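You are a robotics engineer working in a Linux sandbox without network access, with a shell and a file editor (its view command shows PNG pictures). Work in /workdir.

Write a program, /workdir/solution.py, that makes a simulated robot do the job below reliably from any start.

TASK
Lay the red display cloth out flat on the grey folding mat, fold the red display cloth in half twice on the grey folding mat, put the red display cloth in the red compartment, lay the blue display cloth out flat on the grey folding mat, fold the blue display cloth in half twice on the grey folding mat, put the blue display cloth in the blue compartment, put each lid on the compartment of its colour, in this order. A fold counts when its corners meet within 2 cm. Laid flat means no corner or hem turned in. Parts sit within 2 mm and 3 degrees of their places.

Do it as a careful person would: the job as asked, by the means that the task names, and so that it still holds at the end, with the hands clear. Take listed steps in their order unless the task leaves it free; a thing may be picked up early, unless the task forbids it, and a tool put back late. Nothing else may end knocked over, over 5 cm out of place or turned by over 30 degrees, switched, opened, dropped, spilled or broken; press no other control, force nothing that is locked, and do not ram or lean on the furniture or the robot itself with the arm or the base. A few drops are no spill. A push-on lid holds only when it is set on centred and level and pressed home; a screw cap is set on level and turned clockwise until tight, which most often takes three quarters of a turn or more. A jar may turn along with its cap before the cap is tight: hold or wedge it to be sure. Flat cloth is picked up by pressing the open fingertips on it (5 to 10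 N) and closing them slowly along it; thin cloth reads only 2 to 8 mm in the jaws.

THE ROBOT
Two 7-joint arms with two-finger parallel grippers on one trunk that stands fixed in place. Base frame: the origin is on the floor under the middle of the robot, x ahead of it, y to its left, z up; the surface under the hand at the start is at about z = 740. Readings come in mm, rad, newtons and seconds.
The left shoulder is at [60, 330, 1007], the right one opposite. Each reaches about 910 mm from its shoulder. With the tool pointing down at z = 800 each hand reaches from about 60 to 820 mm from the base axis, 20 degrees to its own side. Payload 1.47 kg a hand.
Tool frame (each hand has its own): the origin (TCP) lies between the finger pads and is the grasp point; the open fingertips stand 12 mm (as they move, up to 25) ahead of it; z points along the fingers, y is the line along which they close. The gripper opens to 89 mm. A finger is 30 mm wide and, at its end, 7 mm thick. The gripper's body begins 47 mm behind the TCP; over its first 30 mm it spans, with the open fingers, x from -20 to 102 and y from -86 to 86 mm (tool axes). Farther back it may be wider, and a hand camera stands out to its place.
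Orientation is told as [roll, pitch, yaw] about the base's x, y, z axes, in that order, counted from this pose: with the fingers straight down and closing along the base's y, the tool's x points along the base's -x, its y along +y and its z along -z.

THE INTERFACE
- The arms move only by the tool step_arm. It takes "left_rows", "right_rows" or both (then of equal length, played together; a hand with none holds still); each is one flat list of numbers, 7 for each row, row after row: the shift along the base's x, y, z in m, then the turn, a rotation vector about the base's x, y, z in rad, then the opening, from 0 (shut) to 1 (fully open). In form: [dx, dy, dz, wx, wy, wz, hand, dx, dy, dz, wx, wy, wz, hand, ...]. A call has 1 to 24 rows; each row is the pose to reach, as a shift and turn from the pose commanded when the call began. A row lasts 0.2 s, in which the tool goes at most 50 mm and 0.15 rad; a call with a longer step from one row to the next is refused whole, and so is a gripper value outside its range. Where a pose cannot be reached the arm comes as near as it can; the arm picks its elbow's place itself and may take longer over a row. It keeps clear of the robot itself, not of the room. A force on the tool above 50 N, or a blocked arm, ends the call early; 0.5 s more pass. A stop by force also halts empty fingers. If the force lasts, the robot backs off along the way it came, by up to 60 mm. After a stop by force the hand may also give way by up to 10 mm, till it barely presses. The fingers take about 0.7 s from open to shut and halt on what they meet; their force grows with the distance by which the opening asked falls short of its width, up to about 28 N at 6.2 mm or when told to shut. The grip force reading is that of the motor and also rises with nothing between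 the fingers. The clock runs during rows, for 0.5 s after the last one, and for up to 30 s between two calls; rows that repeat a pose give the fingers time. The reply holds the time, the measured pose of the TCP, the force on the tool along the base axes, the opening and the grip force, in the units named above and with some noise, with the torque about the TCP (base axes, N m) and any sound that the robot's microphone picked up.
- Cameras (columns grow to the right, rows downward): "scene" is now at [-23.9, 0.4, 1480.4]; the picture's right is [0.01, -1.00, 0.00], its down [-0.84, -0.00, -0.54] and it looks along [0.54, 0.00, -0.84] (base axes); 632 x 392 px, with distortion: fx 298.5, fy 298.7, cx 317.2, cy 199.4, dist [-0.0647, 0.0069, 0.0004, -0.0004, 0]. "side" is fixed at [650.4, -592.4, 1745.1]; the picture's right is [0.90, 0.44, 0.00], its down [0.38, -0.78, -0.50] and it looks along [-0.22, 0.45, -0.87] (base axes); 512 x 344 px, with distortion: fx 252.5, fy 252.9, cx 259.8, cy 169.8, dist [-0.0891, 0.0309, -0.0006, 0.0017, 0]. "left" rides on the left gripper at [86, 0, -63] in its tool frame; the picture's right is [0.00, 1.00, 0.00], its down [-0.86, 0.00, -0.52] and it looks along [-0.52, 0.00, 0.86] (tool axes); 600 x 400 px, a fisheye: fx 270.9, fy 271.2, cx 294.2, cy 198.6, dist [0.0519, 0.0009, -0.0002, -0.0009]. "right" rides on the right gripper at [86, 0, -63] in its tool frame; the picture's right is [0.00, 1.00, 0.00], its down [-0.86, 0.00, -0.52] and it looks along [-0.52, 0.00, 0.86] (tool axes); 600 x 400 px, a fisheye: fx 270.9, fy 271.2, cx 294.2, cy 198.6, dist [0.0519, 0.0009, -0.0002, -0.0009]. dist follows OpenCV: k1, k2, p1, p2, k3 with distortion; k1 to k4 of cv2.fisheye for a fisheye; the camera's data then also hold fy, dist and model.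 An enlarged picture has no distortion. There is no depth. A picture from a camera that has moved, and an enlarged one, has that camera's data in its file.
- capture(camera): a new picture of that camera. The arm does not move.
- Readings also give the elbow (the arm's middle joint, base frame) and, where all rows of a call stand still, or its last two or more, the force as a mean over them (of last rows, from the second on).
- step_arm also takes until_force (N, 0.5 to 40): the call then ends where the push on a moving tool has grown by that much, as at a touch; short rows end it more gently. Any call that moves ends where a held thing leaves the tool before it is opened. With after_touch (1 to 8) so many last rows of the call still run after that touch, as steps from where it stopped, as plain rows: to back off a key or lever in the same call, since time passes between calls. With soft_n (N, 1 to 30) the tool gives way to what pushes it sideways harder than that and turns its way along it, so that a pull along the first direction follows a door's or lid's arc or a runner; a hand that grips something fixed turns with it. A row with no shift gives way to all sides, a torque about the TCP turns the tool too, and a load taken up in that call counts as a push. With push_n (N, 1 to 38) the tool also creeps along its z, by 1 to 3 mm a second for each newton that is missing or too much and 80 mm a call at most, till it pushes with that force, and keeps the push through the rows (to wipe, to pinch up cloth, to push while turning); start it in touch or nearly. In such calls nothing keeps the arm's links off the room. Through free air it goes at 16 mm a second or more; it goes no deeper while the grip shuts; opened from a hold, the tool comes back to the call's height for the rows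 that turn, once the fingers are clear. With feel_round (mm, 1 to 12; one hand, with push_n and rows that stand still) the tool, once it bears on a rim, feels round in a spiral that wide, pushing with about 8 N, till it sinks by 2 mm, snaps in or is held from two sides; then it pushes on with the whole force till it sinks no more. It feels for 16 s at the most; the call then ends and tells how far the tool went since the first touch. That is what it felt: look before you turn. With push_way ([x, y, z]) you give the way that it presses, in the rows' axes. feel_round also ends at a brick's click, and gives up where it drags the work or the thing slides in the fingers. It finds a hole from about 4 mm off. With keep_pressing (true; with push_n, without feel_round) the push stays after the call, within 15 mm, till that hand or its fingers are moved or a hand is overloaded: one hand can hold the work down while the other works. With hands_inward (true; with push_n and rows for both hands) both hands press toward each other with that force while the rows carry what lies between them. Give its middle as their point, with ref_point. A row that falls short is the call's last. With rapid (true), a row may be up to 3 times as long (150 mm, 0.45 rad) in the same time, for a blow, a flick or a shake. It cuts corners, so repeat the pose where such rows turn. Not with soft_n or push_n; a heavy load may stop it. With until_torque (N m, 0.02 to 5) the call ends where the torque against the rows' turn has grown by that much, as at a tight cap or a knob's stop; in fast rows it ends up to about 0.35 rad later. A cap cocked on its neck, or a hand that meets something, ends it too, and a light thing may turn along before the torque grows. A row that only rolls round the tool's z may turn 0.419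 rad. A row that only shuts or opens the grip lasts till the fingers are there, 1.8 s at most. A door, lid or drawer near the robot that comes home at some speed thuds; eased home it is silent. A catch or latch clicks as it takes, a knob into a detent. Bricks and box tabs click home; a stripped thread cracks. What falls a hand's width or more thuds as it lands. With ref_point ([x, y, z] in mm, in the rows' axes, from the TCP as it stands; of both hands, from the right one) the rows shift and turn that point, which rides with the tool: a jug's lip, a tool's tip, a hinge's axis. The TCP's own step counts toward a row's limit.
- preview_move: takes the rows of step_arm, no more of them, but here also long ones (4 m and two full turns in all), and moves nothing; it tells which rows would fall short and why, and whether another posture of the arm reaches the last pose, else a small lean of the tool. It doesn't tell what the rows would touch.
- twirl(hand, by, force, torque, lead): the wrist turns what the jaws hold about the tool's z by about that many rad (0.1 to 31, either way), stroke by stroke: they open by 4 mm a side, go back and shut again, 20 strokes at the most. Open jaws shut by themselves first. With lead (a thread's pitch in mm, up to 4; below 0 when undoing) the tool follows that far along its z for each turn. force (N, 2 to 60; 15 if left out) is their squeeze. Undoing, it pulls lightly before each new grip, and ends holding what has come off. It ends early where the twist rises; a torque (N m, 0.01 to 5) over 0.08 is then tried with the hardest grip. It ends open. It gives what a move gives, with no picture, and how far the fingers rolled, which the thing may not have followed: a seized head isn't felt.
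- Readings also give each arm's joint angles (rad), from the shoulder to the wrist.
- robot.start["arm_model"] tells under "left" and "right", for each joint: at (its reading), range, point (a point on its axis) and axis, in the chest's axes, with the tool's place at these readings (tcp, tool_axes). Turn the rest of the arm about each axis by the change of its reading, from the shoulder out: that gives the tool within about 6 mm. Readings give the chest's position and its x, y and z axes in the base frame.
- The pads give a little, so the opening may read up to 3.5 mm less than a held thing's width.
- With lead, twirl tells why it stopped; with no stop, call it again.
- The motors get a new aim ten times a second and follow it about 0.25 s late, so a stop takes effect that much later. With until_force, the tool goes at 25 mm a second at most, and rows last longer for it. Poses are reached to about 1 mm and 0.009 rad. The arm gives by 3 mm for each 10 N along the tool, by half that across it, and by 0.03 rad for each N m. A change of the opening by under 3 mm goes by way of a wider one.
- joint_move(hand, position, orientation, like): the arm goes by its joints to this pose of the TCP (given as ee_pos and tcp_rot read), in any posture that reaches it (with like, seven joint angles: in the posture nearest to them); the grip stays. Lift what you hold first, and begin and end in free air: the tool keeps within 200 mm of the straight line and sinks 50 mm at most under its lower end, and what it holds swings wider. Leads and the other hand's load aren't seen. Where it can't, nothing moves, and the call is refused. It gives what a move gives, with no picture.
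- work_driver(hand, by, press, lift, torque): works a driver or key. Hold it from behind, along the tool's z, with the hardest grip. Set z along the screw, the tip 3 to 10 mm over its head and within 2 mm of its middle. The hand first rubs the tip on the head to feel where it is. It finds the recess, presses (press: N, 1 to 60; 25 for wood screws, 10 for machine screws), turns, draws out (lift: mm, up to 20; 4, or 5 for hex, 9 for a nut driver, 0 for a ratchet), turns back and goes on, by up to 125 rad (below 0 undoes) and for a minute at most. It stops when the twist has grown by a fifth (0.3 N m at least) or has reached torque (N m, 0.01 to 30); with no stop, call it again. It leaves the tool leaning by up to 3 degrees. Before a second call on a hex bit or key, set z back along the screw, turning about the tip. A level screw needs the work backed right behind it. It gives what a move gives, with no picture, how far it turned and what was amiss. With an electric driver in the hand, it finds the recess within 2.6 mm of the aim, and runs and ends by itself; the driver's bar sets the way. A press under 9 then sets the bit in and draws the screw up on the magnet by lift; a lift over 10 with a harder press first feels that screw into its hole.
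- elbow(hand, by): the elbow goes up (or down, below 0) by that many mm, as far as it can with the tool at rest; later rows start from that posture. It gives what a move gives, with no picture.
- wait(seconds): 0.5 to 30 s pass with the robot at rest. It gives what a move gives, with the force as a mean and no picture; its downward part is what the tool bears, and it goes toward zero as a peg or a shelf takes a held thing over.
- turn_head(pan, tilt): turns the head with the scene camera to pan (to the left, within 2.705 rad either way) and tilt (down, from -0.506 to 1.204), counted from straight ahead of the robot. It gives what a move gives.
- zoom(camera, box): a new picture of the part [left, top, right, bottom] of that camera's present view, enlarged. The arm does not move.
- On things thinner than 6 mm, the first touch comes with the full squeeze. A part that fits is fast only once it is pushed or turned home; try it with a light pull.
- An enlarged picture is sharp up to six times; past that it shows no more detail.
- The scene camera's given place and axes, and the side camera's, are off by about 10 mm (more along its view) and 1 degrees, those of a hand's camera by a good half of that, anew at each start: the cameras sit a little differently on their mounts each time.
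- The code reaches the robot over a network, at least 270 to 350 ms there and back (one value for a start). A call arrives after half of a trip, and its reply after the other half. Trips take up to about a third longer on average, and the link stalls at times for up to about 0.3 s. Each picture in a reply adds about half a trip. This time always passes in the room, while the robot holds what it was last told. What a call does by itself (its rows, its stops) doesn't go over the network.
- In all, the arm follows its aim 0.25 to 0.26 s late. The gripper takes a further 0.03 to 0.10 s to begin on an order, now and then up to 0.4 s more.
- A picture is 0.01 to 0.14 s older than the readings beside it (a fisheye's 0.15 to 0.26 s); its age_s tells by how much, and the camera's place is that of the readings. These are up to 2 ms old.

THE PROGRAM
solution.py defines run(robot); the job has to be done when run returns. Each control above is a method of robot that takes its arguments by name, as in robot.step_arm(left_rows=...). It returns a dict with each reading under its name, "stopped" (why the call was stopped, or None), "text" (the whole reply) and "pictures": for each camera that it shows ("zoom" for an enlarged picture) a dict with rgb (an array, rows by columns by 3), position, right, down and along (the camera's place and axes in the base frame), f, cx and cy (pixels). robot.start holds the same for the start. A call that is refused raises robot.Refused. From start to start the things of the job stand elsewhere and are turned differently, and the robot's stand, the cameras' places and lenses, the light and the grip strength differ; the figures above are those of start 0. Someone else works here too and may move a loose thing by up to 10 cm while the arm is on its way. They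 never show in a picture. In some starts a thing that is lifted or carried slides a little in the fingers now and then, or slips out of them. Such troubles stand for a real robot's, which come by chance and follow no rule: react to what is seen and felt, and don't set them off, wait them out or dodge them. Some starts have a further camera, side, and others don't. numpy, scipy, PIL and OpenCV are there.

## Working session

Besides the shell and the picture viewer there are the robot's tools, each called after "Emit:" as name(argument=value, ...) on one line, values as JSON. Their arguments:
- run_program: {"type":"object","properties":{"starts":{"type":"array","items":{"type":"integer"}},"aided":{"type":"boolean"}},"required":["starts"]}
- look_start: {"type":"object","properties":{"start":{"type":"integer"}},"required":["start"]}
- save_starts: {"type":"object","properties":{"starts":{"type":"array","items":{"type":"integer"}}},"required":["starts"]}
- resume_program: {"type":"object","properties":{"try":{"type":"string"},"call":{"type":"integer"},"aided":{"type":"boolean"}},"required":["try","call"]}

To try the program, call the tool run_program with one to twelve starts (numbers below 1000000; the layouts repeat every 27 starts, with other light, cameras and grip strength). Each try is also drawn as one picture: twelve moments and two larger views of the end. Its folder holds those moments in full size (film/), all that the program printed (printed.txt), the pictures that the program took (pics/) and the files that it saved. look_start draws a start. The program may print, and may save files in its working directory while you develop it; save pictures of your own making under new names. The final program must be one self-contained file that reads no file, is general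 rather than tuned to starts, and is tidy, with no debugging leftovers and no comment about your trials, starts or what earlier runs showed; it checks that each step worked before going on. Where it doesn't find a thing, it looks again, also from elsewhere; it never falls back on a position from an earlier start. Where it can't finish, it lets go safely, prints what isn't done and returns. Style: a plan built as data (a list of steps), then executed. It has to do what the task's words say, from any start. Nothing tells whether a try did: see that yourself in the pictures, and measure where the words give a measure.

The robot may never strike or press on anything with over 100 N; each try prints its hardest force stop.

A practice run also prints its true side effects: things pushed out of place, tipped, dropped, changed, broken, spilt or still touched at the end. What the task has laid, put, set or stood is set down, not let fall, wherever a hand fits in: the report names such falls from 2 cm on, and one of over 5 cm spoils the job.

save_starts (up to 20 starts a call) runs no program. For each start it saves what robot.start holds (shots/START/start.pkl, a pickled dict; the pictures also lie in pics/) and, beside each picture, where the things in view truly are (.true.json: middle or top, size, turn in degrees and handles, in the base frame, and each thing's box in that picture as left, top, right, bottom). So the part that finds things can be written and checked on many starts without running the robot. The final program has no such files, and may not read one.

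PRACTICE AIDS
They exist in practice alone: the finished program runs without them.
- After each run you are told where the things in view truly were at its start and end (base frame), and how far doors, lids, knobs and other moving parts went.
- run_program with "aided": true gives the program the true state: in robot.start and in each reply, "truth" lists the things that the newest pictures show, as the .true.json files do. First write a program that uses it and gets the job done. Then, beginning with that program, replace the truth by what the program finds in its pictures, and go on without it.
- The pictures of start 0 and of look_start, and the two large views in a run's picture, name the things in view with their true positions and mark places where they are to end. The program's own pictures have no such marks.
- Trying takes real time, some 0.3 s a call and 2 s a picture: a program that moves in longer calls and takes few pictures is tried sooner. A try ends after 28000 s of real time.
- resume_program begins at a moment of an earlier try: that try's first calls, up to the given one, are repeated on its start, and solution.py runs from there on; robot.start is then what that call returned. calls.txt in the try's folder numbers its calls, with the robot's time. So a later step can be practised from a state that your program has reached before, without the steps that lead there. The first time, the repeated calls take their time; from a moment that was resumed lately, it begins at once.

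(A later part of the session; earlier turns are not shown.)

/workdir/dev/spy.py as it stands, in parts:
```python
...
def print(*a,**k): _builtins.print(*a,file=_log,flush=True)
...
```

View /workdir/pics/m.png

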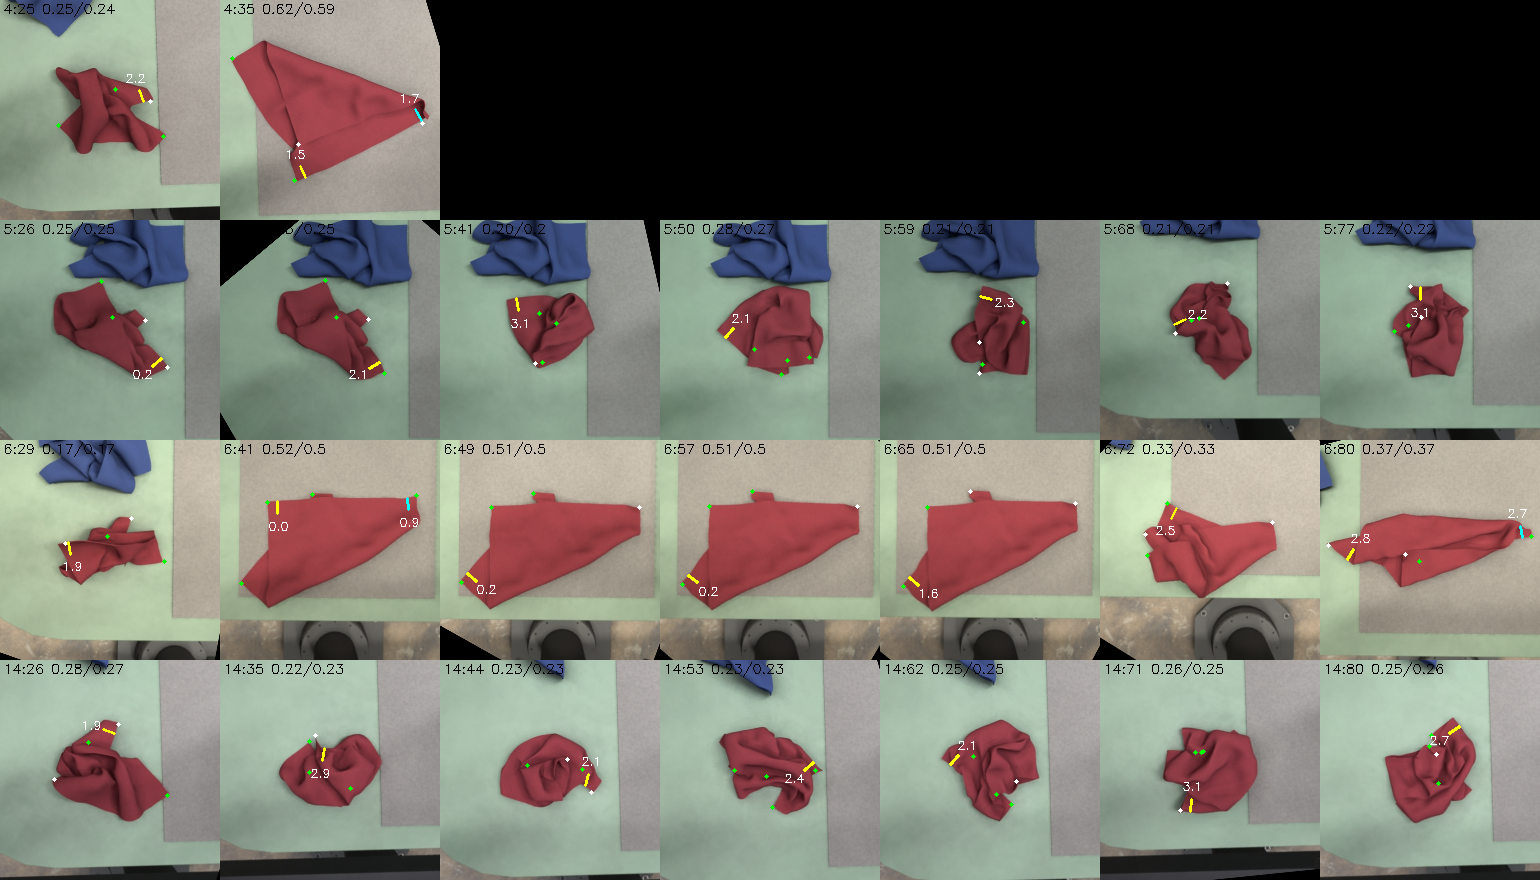

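View /workdir/pics/m1.png

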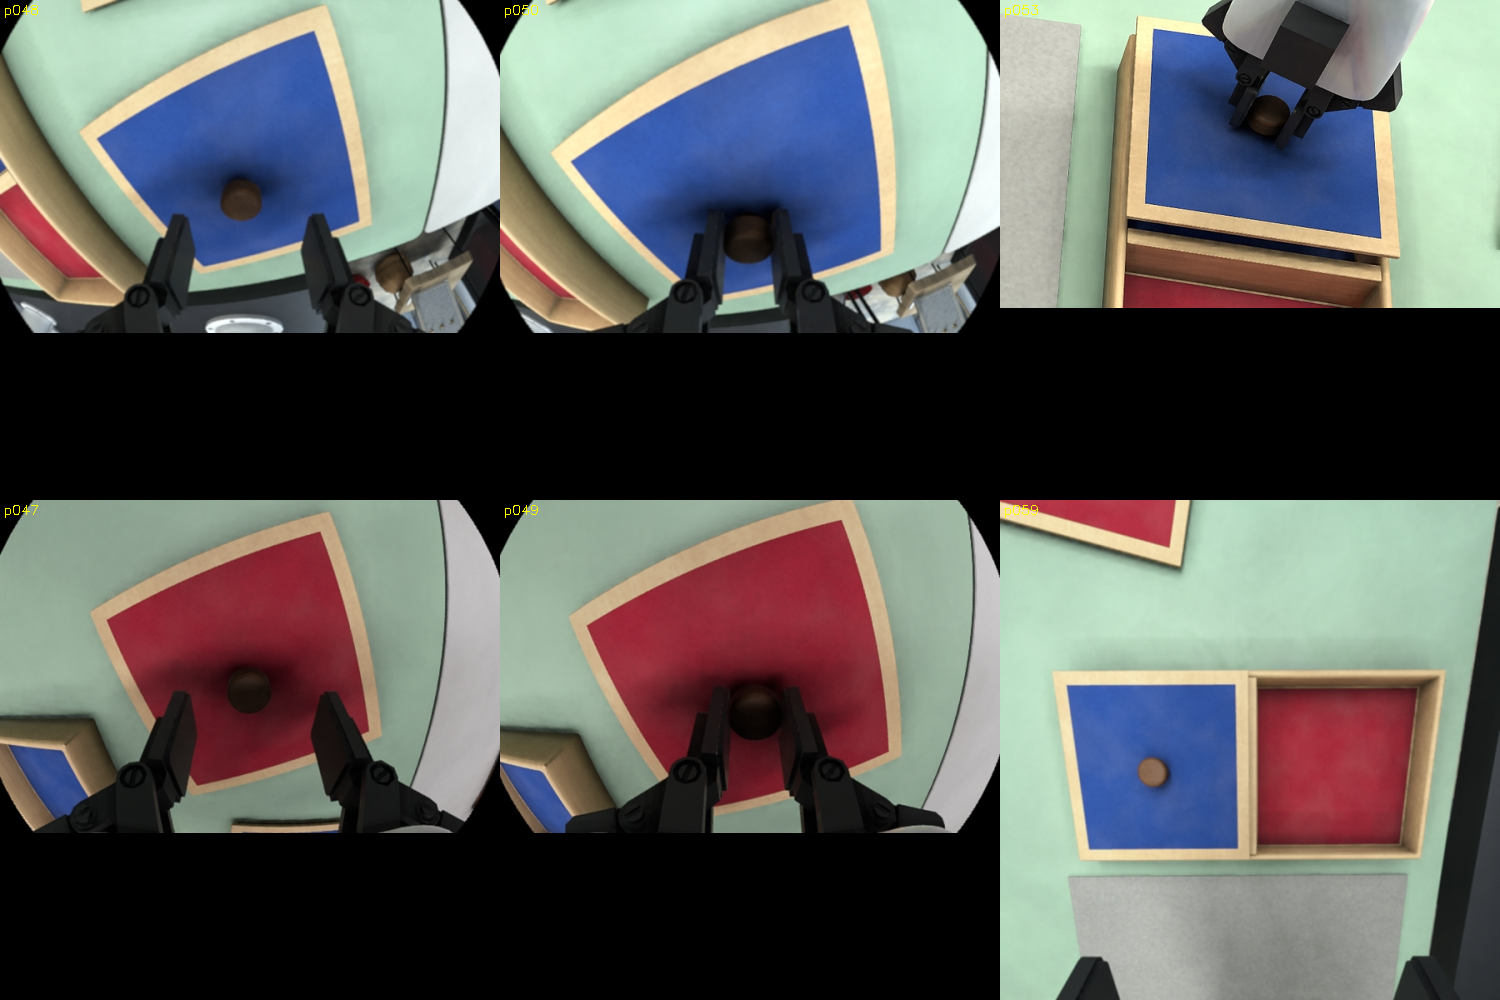

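```bash
cd /workdir; sed -n '40,85p' runs/007_start6/log.txt | grep -v -E "look_down|let_go" | cut -c1-200; ls runs/007_start4/film; python3 - <<'EOF'
import cv2
im=cv2.imread('/workdir/runs/007_start4/film.png');print(im.shape);H=im.shape[0];cv2.imwrite('/workdir/pics/m.png',im[int(H*.55):])
EOF
grep -A7 VARIANT runs/006_start4/log.txt | cut -c1-190 | grep -v zoom
```

```text
   CLOTH red spread 0.52 sides [ 44. 249. 176. 290.] flat False TRUE 0.5 767.0 [[551, 155, 743], [415, 199, 743], [565, 80, 745], [563, -95, 744]]
#42 pinch<lay_flat  r84 t79.2 | L n14 [551.2,139.6,781.7] F[0,1,1] w32.5 g0 j0.8,1.0,1.5 | R n14 [555.7,-79.7,782.5] F[0,0,0] w31.8 g0 j0.7,1.0,1.5
#43 pinch<lay_flat  r88 t81.7 | L n8 [535.3,137.7,767.9] F[1,-1,4] w0.0 g21 j0.9,0.9,1.5 | R n8 [542.4,-82.3,768.0] F[1,1,5] w0.9 g7 j0.7,0.9,1.5
#44 pinch<lay_flat  r91 t82.9 | L n2 [527.1,137.8,786.9] F[0,0,0] w0.0 g21 j0.8,1.0,1.5 | R n2 [533.7,-84.1,786.9] F[-1,0,0] w0.9 g7 j0.7,0.9,1.5
Trying again: the cloth is not in the fingers.
   CLOTH red spread 0.51 sides [ 42. 324.  67. 282.] flat False TRUE 0.5 765.0 [[542, 149, 743], [415, 199, 743], [566, 77, 746], [542, -100, 751]]
#50 pinch<lay_flat  r105 t94.2 | L n17 [429.4,186.5,782.1] F[0,0,0] w32.0 g0 j-0.7,0.6,0.1
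#51 pinch<lay_flat  r109 t96.6 | L n8 [419.9,176.1,767.9] F[1,2,7] w0.2 g2 j-0.7,0.6,0.2
#52 pinch<lay_flat  r111 t98.0 | L n2 [415.4,171.9,778.4] F[0,0,0] w0.2 g0 j-0.7,0.6,0.2 !! stopped in row 2 (left hand): the held thing left the tool; the commanded pose is now the measured one
Trying again: a move ended early: stopped in row 2 (left hand): the held thing left the tool; the commanded pose is now the measured one.
   CLOTH red spread 0.51 sides [ 43. 321.  66. 278.] flat False TRUE 0.5 765.0 [[542, 149, 743], [411, 194, 743], [566, 77, 746], [542, -100, 751]]
#58 pinch<lay_flat  r118 t107.3 | L n8 [422.9,183.7,782.4] F[-1,0,0] w31.8 g0 j-0.6,0.6,0.1
#59 pinch<lay_flat  r122 t109.7 | L n8 [416.8,169.0,767.7] F[2,2,8] w0.2 g1 j-0.6,0.6,0.2
#60 pinch<lay_flat  r124 t111.1 | L n2 [411.4,165.2,779.0] F[0,0,1] w0.2 g0 j-0.6,0.6,0.2 !! stopped in row 2 (left hand): the held thing left the tool; the commanded pose is now the measured one
Trying again: a move ended early: stopped in row 2 (left hand): the held thing left the tool; the commanded pose is now the measured one.
   CLOTH red spread 0.51 sides [ 43. 248. 172. 280.] flat False TRUE 0.5 765.0 [[538, 151, 743], [404, 191, 743], [564, 79, 747], [544, -98, 751]]
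#66 pinch<lay_flat  r132 t121.9 | L n8 [418.9,179.0,781.8] F[2,0,-1] w32.1 g0 j-0.5,0.6,0.0
#67 pinch<lay_flat  r136 t124.4 | L n8 [409.9,167.6,767.7] F[2,2,8] w1.6 g3 j-0.6,0.5,0.1
#68 pinch<lay_flat  r139 t125.8 | L n2 [402.7,162.3,786.6] F[0,-1,-1] w1.6 g3 j-0.4,0.6,0.0
#69 drag_out<lay_flat  r144 t128.1 | L n14 [411.5,185.7,1016.5] F[0,0,0] w0.5 g0 j-0.4,1.3,0.2 !! stopped in row 8 (left hand): the held thing left the tool; the commanded pose is now the measured one
Trying again: a move ended early: stopped in row 8 (left hand): the held thing left the tool; the commanded pose is now the measured one.
   CLOTH red spread 0.33 sides [ 45. 180. 131. 207.] flat False TRUE 0.33 798.0 [[458, 245, 748], [423, 242, 741], [511, 208, 744], [478, 32, 749]]
00_0s.png
01_3s.png
02_20s.png
03_25s.png
04_34s.png
05_47s.png
06_47s.png
07_62s.png
08_67s.png
09_77s.png
10_90s.png
11_95s.png
(1000, 1280, 3)
VARIANT (20, -10, 1)
#2 step_arm  r4 t90.0 | L n20 [553.1,181.4,775.2] F[-0.3,-0.7,0.1] w29.8 g0 j7 1.7 | R n20 [547.1,-42.7,774.6] F[0.7,-0.5,0.3] w30.0 g0 j7 2.1
#3 step_arm  r8 t92.5 | L n8 [540.5,181.8,767.7] F[1.1,-0.4,2.9] w1.9 g26 j7 1.7 | R n8 [532.5,-41.0,768.0] F[1.6,0.8,3.4] w2.1 g27 j7 2.1
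#4 step_arm  r11 t93.9 | L n3 [524.0,181.4,808.3] F[0.0,-0.9,-0.1] w1.6 g26 j7 1.7 | R n3 [516.2,-41.2,808.7] F[-1.0,1.1,-0.2] w2.1 g27 j7 2.1
   TRUTH [[516.0, -52.0, 793.0], [301.0, -40.0, 743.0], [314.0, 201.0, 753.0], [524.0, 194.0, 796.0]] 0.82 sides [246. 221. 242. 214.] top 796.0
#7 step_arm  r18 t97.0 | L n6 [554.4,180.6,819.3] F[0.6,0.3,0.4] w50.3 g0 j7 1.7 | R n6 [546.7,-42.2,818.0] F[0.0,0.2,-0.1] w49.4 g0 j7 2.1
--
VARIANT (30, -8, 1)
#9 step_arm  r20 t99.0 | L n3 [550.4,178.5,775.2] F[-0.1,-0.5,0.2] w38.5 g0 j7 1.6 | R n3 [528.9,-27.5,775.3] F[-0.4,-0.3,-0.4] w38.1 g0 j7 2.2
#10 step_arm  r25 t101.8 | L n8 [532.2,180.1,768.0] F[0.8,-0.2,3.9] w2.0 g5 j7 1.6 | R n8 [510.4,-26.4,767.8] F[0.0,-0.2,3.6] w3.5 g28 j7 2.2
#11 step_arm  r28 t103.4 | L n3 [516.0,182.2,808.9] F[0.3,-0.1,0.7] w2.0 g4 j7 1.7 | R n3 [495.8,-25.2,808.1] F[0.3,0.2,0.1] w3.5 g28 j7 2.2
   TRUTH [[494.0, -38.0, 799.0], [301.0, -40.0, 743.0], [314.0, 202.0, 752.0], [517.0, 193.0, 800.0]] 0.77 sides [232. 201. 243. 209.] top 800.0
#14 step_arm  r36 t106.5 | L n6 [546.3,180.1,818.4] F[0.1,-0.1,0.0] w50.1 g0 j7 1.6 | R n6 [525.6,-27.6,818.2] F[0.3,0.2,-0.4] w50.0 g0 j7 2.2
--
VARIANT (12, -10, 1)
#16 step_arm  r38 t108.5 | L n3 [559.3,178.3,775.6] F[0.3,0.0,0.6] w22.5 g0 j7 1.6 | R n3 [535.0,-29.2,774.0] F[-0.1,0.3,0.5] w22.1 g0 j7 2.2
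#17 step_arm  r43 t111.0 | L n8 [548.2,179.3,768.4] F[2.3,0.1,3.2] w1.4 g28 j7 1.6 | R n8 [523.7,-26.8,768.0] F[0.8,-0.3,3.1] w3.2 g4 j7 2.2
#18 step_arm  r48 t112.4 | L n3 [532.1,181.4,809.1] F[0.4,-0.6,0.4] w1.4 g28 j7 1.6 | R n3 [507.6,-26.4,808.4] F[0.0,-0.1,0.6] w3.2 g4 j7 2.2
   TRUTH [[506.0, -39.0, 799.0], [301.0, -40.0, 743.0], [314.0, 202.0, 752.0], [533.0, 194.0, 794.0]] 0.84 sides [235. 213. 243. 223.] top 799.0
#21 step_arm  r55 t115.5 | L n6 [562.3,178.1,818.3] F[-0.5,0.0,-0.7] w50.3 g0 j7 1.6 | R n6 [538.1,-29.4,818.5] F[-0.4,-0.1,0.9] w50.2 g0 j7 2.2
--
VARIANT (22, -4, 0)
#23 step_arm  r58 t117.5 | L n3 [551.1,181.6,774.3] F[0.0,0.6,0.5] w26.6 g0 j7 1.6 | R n3 [533.1,-24.7,776.3] F[0.3,0.8,0.3] w25.8 g0 j7 2.2
#24 step_arm  r65 t119.9 | L n8 [564.7,180.1,767.9] F[-1.3,-0.1,4.0] w1.6 g28 j7 1.6 | R n8 [546.1,-25.0,768.0] F[-2.7,1.0,3.2] w2.4 g22 j7 2.1
#25 step_arm  r70 t121.4 | L n3 [549.0,182.0,807.5] F[0.5,0.0,-0.1] w1.4 g28 j7 1.6 | R n3 [531.2,-24.2,807.7] F[-0.1,-0.6,-0.4] w2.4 g22 j7 2.2
   TRUTH [[530.0, -34.0, 794.0], [315.0, -44.0, 743.0], [324.0, 206.0, 749.0], [550.0, 196.0, 795.0]] 0.88 sides [231. 221. 250. 231.] top 796.0
#28 step_arm  r78 t124.5 | L n6 [579.9,180.1,818.8] F[-0.1,-0.5,-0.1] w50.3 g0 j7 1.6 | R n6 [561.9,-28.0,817.6] F[-0.5,0.9,-0.5] w50.0 g0 j7 2.1
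--
VARIANT (42, 4, 1)
#30 step_arm  r80 t126.4 | L n3 [553.9,184.1,775.0] F[0.6,0.4,0.3] w38.5 g0 j7 1.6 | R n3 [533.1,-26.6,774.1] F[0.4,0.4,-0.8] w38.0 g0 j7 2.2
#31 step_arm  r85 t128.9 | L n8 [535.4,185.5,768.2] F[1.4,-0.6,1.5] w0.0 g0 j7 1.6 | R n8 [515.0,-24.3,768.8] F[1.2,-1.3,2.9] w2.5 g4 j7 2.2
#32 step_arm  r88 t130.5 | L n3 [519.4,186.8,807.8] F[0.0,-0.5,-0.3] w0.0 g0 j7 1.7 | R n3 [498.7,-23.1,808.7] F[0.0,-0.2,0.1] w2.5 g3 j7 2.2
   TRUTH [[506.0, -52.0, 782.0], [314.0, -43.0, 743.0], [323.0, 205.0, 750.0], [557.0, 188.0, 746.0]] 0.84 sides [248. 196. 248. 235.] top 789.0
#35 step_arm  r94 t133.6 | L n6 [549.4,184.2,817.5] F[-0.8,-0.4,0.5] w50.2 g0 j7 1.6 | R n6 [528.5,-25.5,818.6] F[0.5,0.1,-0.8] w49.9 g0 j7 2.2
```

View /workdir/pics/m.png

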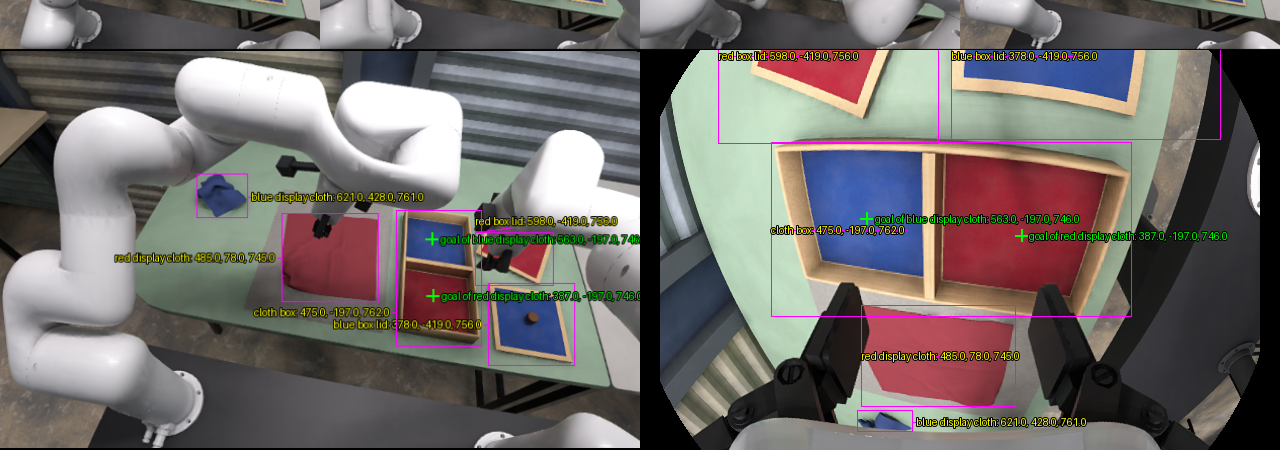

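```bash
cd /workdir; for m in 0 1; do echo mode $m; grep -h -B2 "PINCH $m" runs/005_start*/log.txt runs/005_start*/printed.txt 2>/dev/null | grep -v -E "PINCH|^--" | sed -E 's/^#[0-9]+ step_arm +r[0-9]+ //; s/\[[^]]*\] F\[[^,]*,[^,]*,/F/g; s/j7 [-0-9.]+//g; s/\]//g' | paste - - | head -22 | cut -c1-150; done; grep -h "pinch<" runs/007_start14/log.txt | grep " n8 " | grep -v "w3[0-9]" | cut -c1-120
```

```text
mode 0
t14.7 | L n7 F4.3 w2.1 g28 	t16.2 | L n3 F0.0 w2.1 g28 
t46.5 | R n7 F33.9 w1.9 g28 	t48.0 | R n3 F16.8 w1.9 g28 
t79.6 | L n7 F5.1 w9.9 g21  | R n7 F3.8 w2.4 g28 	t81.1 | L n3 F-0.4 w9.9 g21  | R n3 F-0.5 w2.4 g28 
t111.9 | L n7 F7.4 w7.4 g11  | R n7 F3.1 w2.6 g28 	t113.9 | L n3 F-0.6 w3.3 g27  | R n3 F0.2 w2.6 g28 
t14.3 | L n7 F7.9 w2.8 g26 	t15.8 | L n3 F-0.1 w2.8 g26 
t33.1 | R n7 F11.4 w8.8 g22 	t34.6 | R n3 F-0.1 w7.9 g19 
t60.9 | L n7 F8.2 w1.7 g26  | R n7 F10.4 w2.3 g21 	t62.3 | L n3 F-0.4 w1.4 g26  | R n3 F0.4 w2.3 g21 
t88.9 | L n7 F8.7 w7.6 g7  | R n7 F0.4 w5.8 g3 	t90.4 | L n3 F-0.2 w6.4 g4  | R n3 F-0.2 w6.3 g3 
t24.9 | L n7 F-1.0 w2.3 g21 	t26.3 | L n3 F0.7 w2.3 g20 
t47.3 | R n7 F0.0 w0.0 g16  !! stops so far: 2 / stopped in row 7 (right hand): the arm was blocked (hand on the other arm); the commanded pose is now
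t57.2 | R n7 F0.9 w0.0 g17  !! stops so far: 5 / stopped in row 7 (right hand): the arm was blocked (hand on the other arm); the commanded pose is now
t67.0 | R n7 F1.9 w0.1 g16  !! stops so far: 8 / stopped in row 7 (right hand): the arm was blocked (hand on the other arm); the commanded pose is now
t19.7 | L n7 F6.9 w8.4 g10 	t21.6 | L n3 F1.1 w3.4 g28 
t38.5 | R n7 F4.1 w3.1 g28 	t40.0 | R n3 F0.2 w3.1 g28 
t68.6 | L n7 F16.5 w6.8 g8  | R n7 F8.7 w4.9 g4 	t70.6 | L n3 F-1.5 w1.4 g28  | R n3 F0.1 w1.8 g28 
t93.9 | L n7 F2.6 w1.3 g28  | R n7 F1.9 w2.2 g28 	t95.4 | L n3 F0.0 w1.3 g28  | R n3 F-0.8 w2.2 g27 
t19.8 | L n7 F3.2 w2.7 g26 	t21.2 | L n3 F0.2 w2.7 g26 
t38.1 | R n7 F3.3 w1.5 g22 	t39.5 | R n3 F-7.9 w1.5 g22 
t64.8 | L n7 F2.0 w2.1 g27  | R n7 F4.9 w2.5 g26 	t66.3 | L n3 F-0.6 w2.1 g26  | R n3 F-0.3 w2.5 g26 
t88.8 | L n7 F3.7 w9.5 g22  | R n7 F2.8 w2.5 g26 	t91.1 | L n3 F0.5 w9.5 g23  | R n3 F-0.1 w2.5 g26 
t19.3 | L n7 F5.1 w5.2 g4 	t21.2 | L n3 F-0.2 w2.4 g28 
t36.2 | R n7 F-0.6 w38.9 g0  !! right hand out of reach,approached as far as the arm can: row 1 (row 1: the arm would meet the other arm; short by 16.
mode 1
t13.7 | L n1 F6.7 w3.6 g5 	t15.2 | L n3 F0.6 w3.6 g5 
t29.6 | R n4 F6.9 w34.7 g2  !! right hand out of reach,approached as far as the arm can: row 1 (row 1: the arm would meet the other arm; short by 38.0
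t37.0 | R n1 F11.2 w0.0 g21  !! stops so far: 1,the hardest at 60 N	t38.5 | R n3 F0.1 w0.0 g21  !! stops so far: 1,the hardest at 60 N
t43.4 | R n1 F11.2 w0.0 g23  !! stops so far: 1,the hardest at 60 N	t44.9 | R n3 F0.3 w0.0 g22  !! stops so far: 1,the hardest at 60 N
t72.1 | L n1 F3.2 w2.7 g7  | R n1 F0.1 w0.0 g22  !! stops so far: 2,the hardest at 60 N	t73.5 | L n3 F-0.4 w2.7 g7  | R n3 F0.2 w0.0 g22  !! stops so 
t88.5 | L n1 F6.4 w3.8 g28  | R n1 F4.8 w3.0 g28  !! stops so far: 2,the hardest at 60 N	t90.2 | L n3 F-0.3 w3.8 g28  | R n3 F-0.1 w2.2 g28  !! stops 
t16.8 | L n1 F3.2 w3.4 g7 	t18.3 | L n3 F1.1 w3.4 g8 
t34.5 | R n1 F9.5 w5.0 g28 	t36.0 | R n3 F0.5 w4.6 g28 
t59.2 | L n1 F3.5 w9.3 g8  | R n1 F4.2 w9.5 g16  !! stops so far: 2,the hardest at 57 N / stopped in row 1 (right hand): the force on the tool passed 
t81.5 | L n1 F9.9 w8.1 g28  | R n1 F21.3 w3.3 g27  !! stops so far: 2,the hardest at 57 N	t83.1 | L n3 F-1.6 w3.4 g28  | R n3 F0.8 w3.3 g28  !! stops 
t13.9 | L n1 F3.7 w2.4 g28 	t15.3 | L n3 F-0.3 w2.4 g28 
t36.3 | R n1 F5.5 w4.2 g10 	t37.8 | R n3 F-0.1 w3.4 g9 
t60.5 | L n1 F4.2 w2.2 g28  | R n1 F6.9 w6.5 g27 	t62.0 | L n3 F0.2 w2.2 g28  | R n3 F0.0 w5.4 g28 
t86.2 | L n1 F3.7 w3.8 g8  | R n1 F7.2 w7.4 g22 	t87.7 | L n3 F0.2 w3.8 g8  | R n3 F0.5 w6.4 g20 
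t17.0 | L n1 F2.7 w2.7 g7 	t18.5 | L n3 F0.0 w2.7 g6 
t37.9 | R n1 F3.0 w2.5 g11 	t39.4 | R n3 F0.4 w2.5 g12 
t59.5 | L n1 F0.9 w0.2 g23  | R n1 F2.0 w2.3 g28 	t61.0 | L n3 F2.0 w0.2 g23  | R n3 F0.1 w2.3 g27  !! stopped in row 3 (left hand): the held thing le
t77.8 | L n1 F5.2 w1.6 g6  | R n1 F4.0 w2.5 g28 	t80.0 | L n3 F-0.5 w1.6 g6  | R n3 F0.2 w2.5 g28 
t17.4 | L n1 F6.4 w3.0 g10 	t18.9 | L n3 F-0.8 w3.0 g12 
t35.4 | R n1 F10.7 w8.3 g27 	t36.8 | R n3 F-0.5 w8.0 g26 
t61.1 | L n1 F8.7 w2.7 g27  | R n1 F17.7 w10.8 g26 	t62.8 | L n3 F0.3 w2.7 g27  | R n3 F0.1 w5.9 g13 
t86.3 | L n1 F4.1 w0.0 g20  | R n1 F12.4 w11.2 g28 	t87.8 | L n3 F-0.5 w0.0 g20  | R n3 F0.5 w10.8 g27 
#28 pinch<lay_flat  r44 t57.6 | L n8 [431.7,146.4,766.9] F[0,-2,5] w1.9 g10 j-0.0,0.5,0.2
#37 pinch<lay_flat  r84 t77.3 | L n8 [360.5,144.6,771.2] F[0,0,16] w3.3 g26 j0.0,0.5,2.0
#46 pinch<lay_flat  r125 t96.9 | L n8 [369.8,104.6,768.7] F[-3,0,8] w2.1 g11 j-0.2,0.4,2.1
#55 pinch<lay_flat  r165 t116.1 | L n8 [410.1,83.6,769.4] F[2,-1,10] w3.7 g10 j-0.1,0.6,1.4
#64 pinch<lay_flat  r204 t134.3 | L n8 [411.4,204.8,768.0] F[-3,2,13] w2.1 g6 j0.0,0.4,1.2
#73 pinch<lay_flat  r242 t154.0 | L n8 [283.4,142.6,766.4] F[-7,4,30] w3.1 g12 j0.3,0.3,1.9
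#82 pinch<lay_flat  r285 t173.2 | L n8 [428.2,119.3,767.2] F[0,0,9] w3.6 g25 j-0.2,0.6,1.3
```

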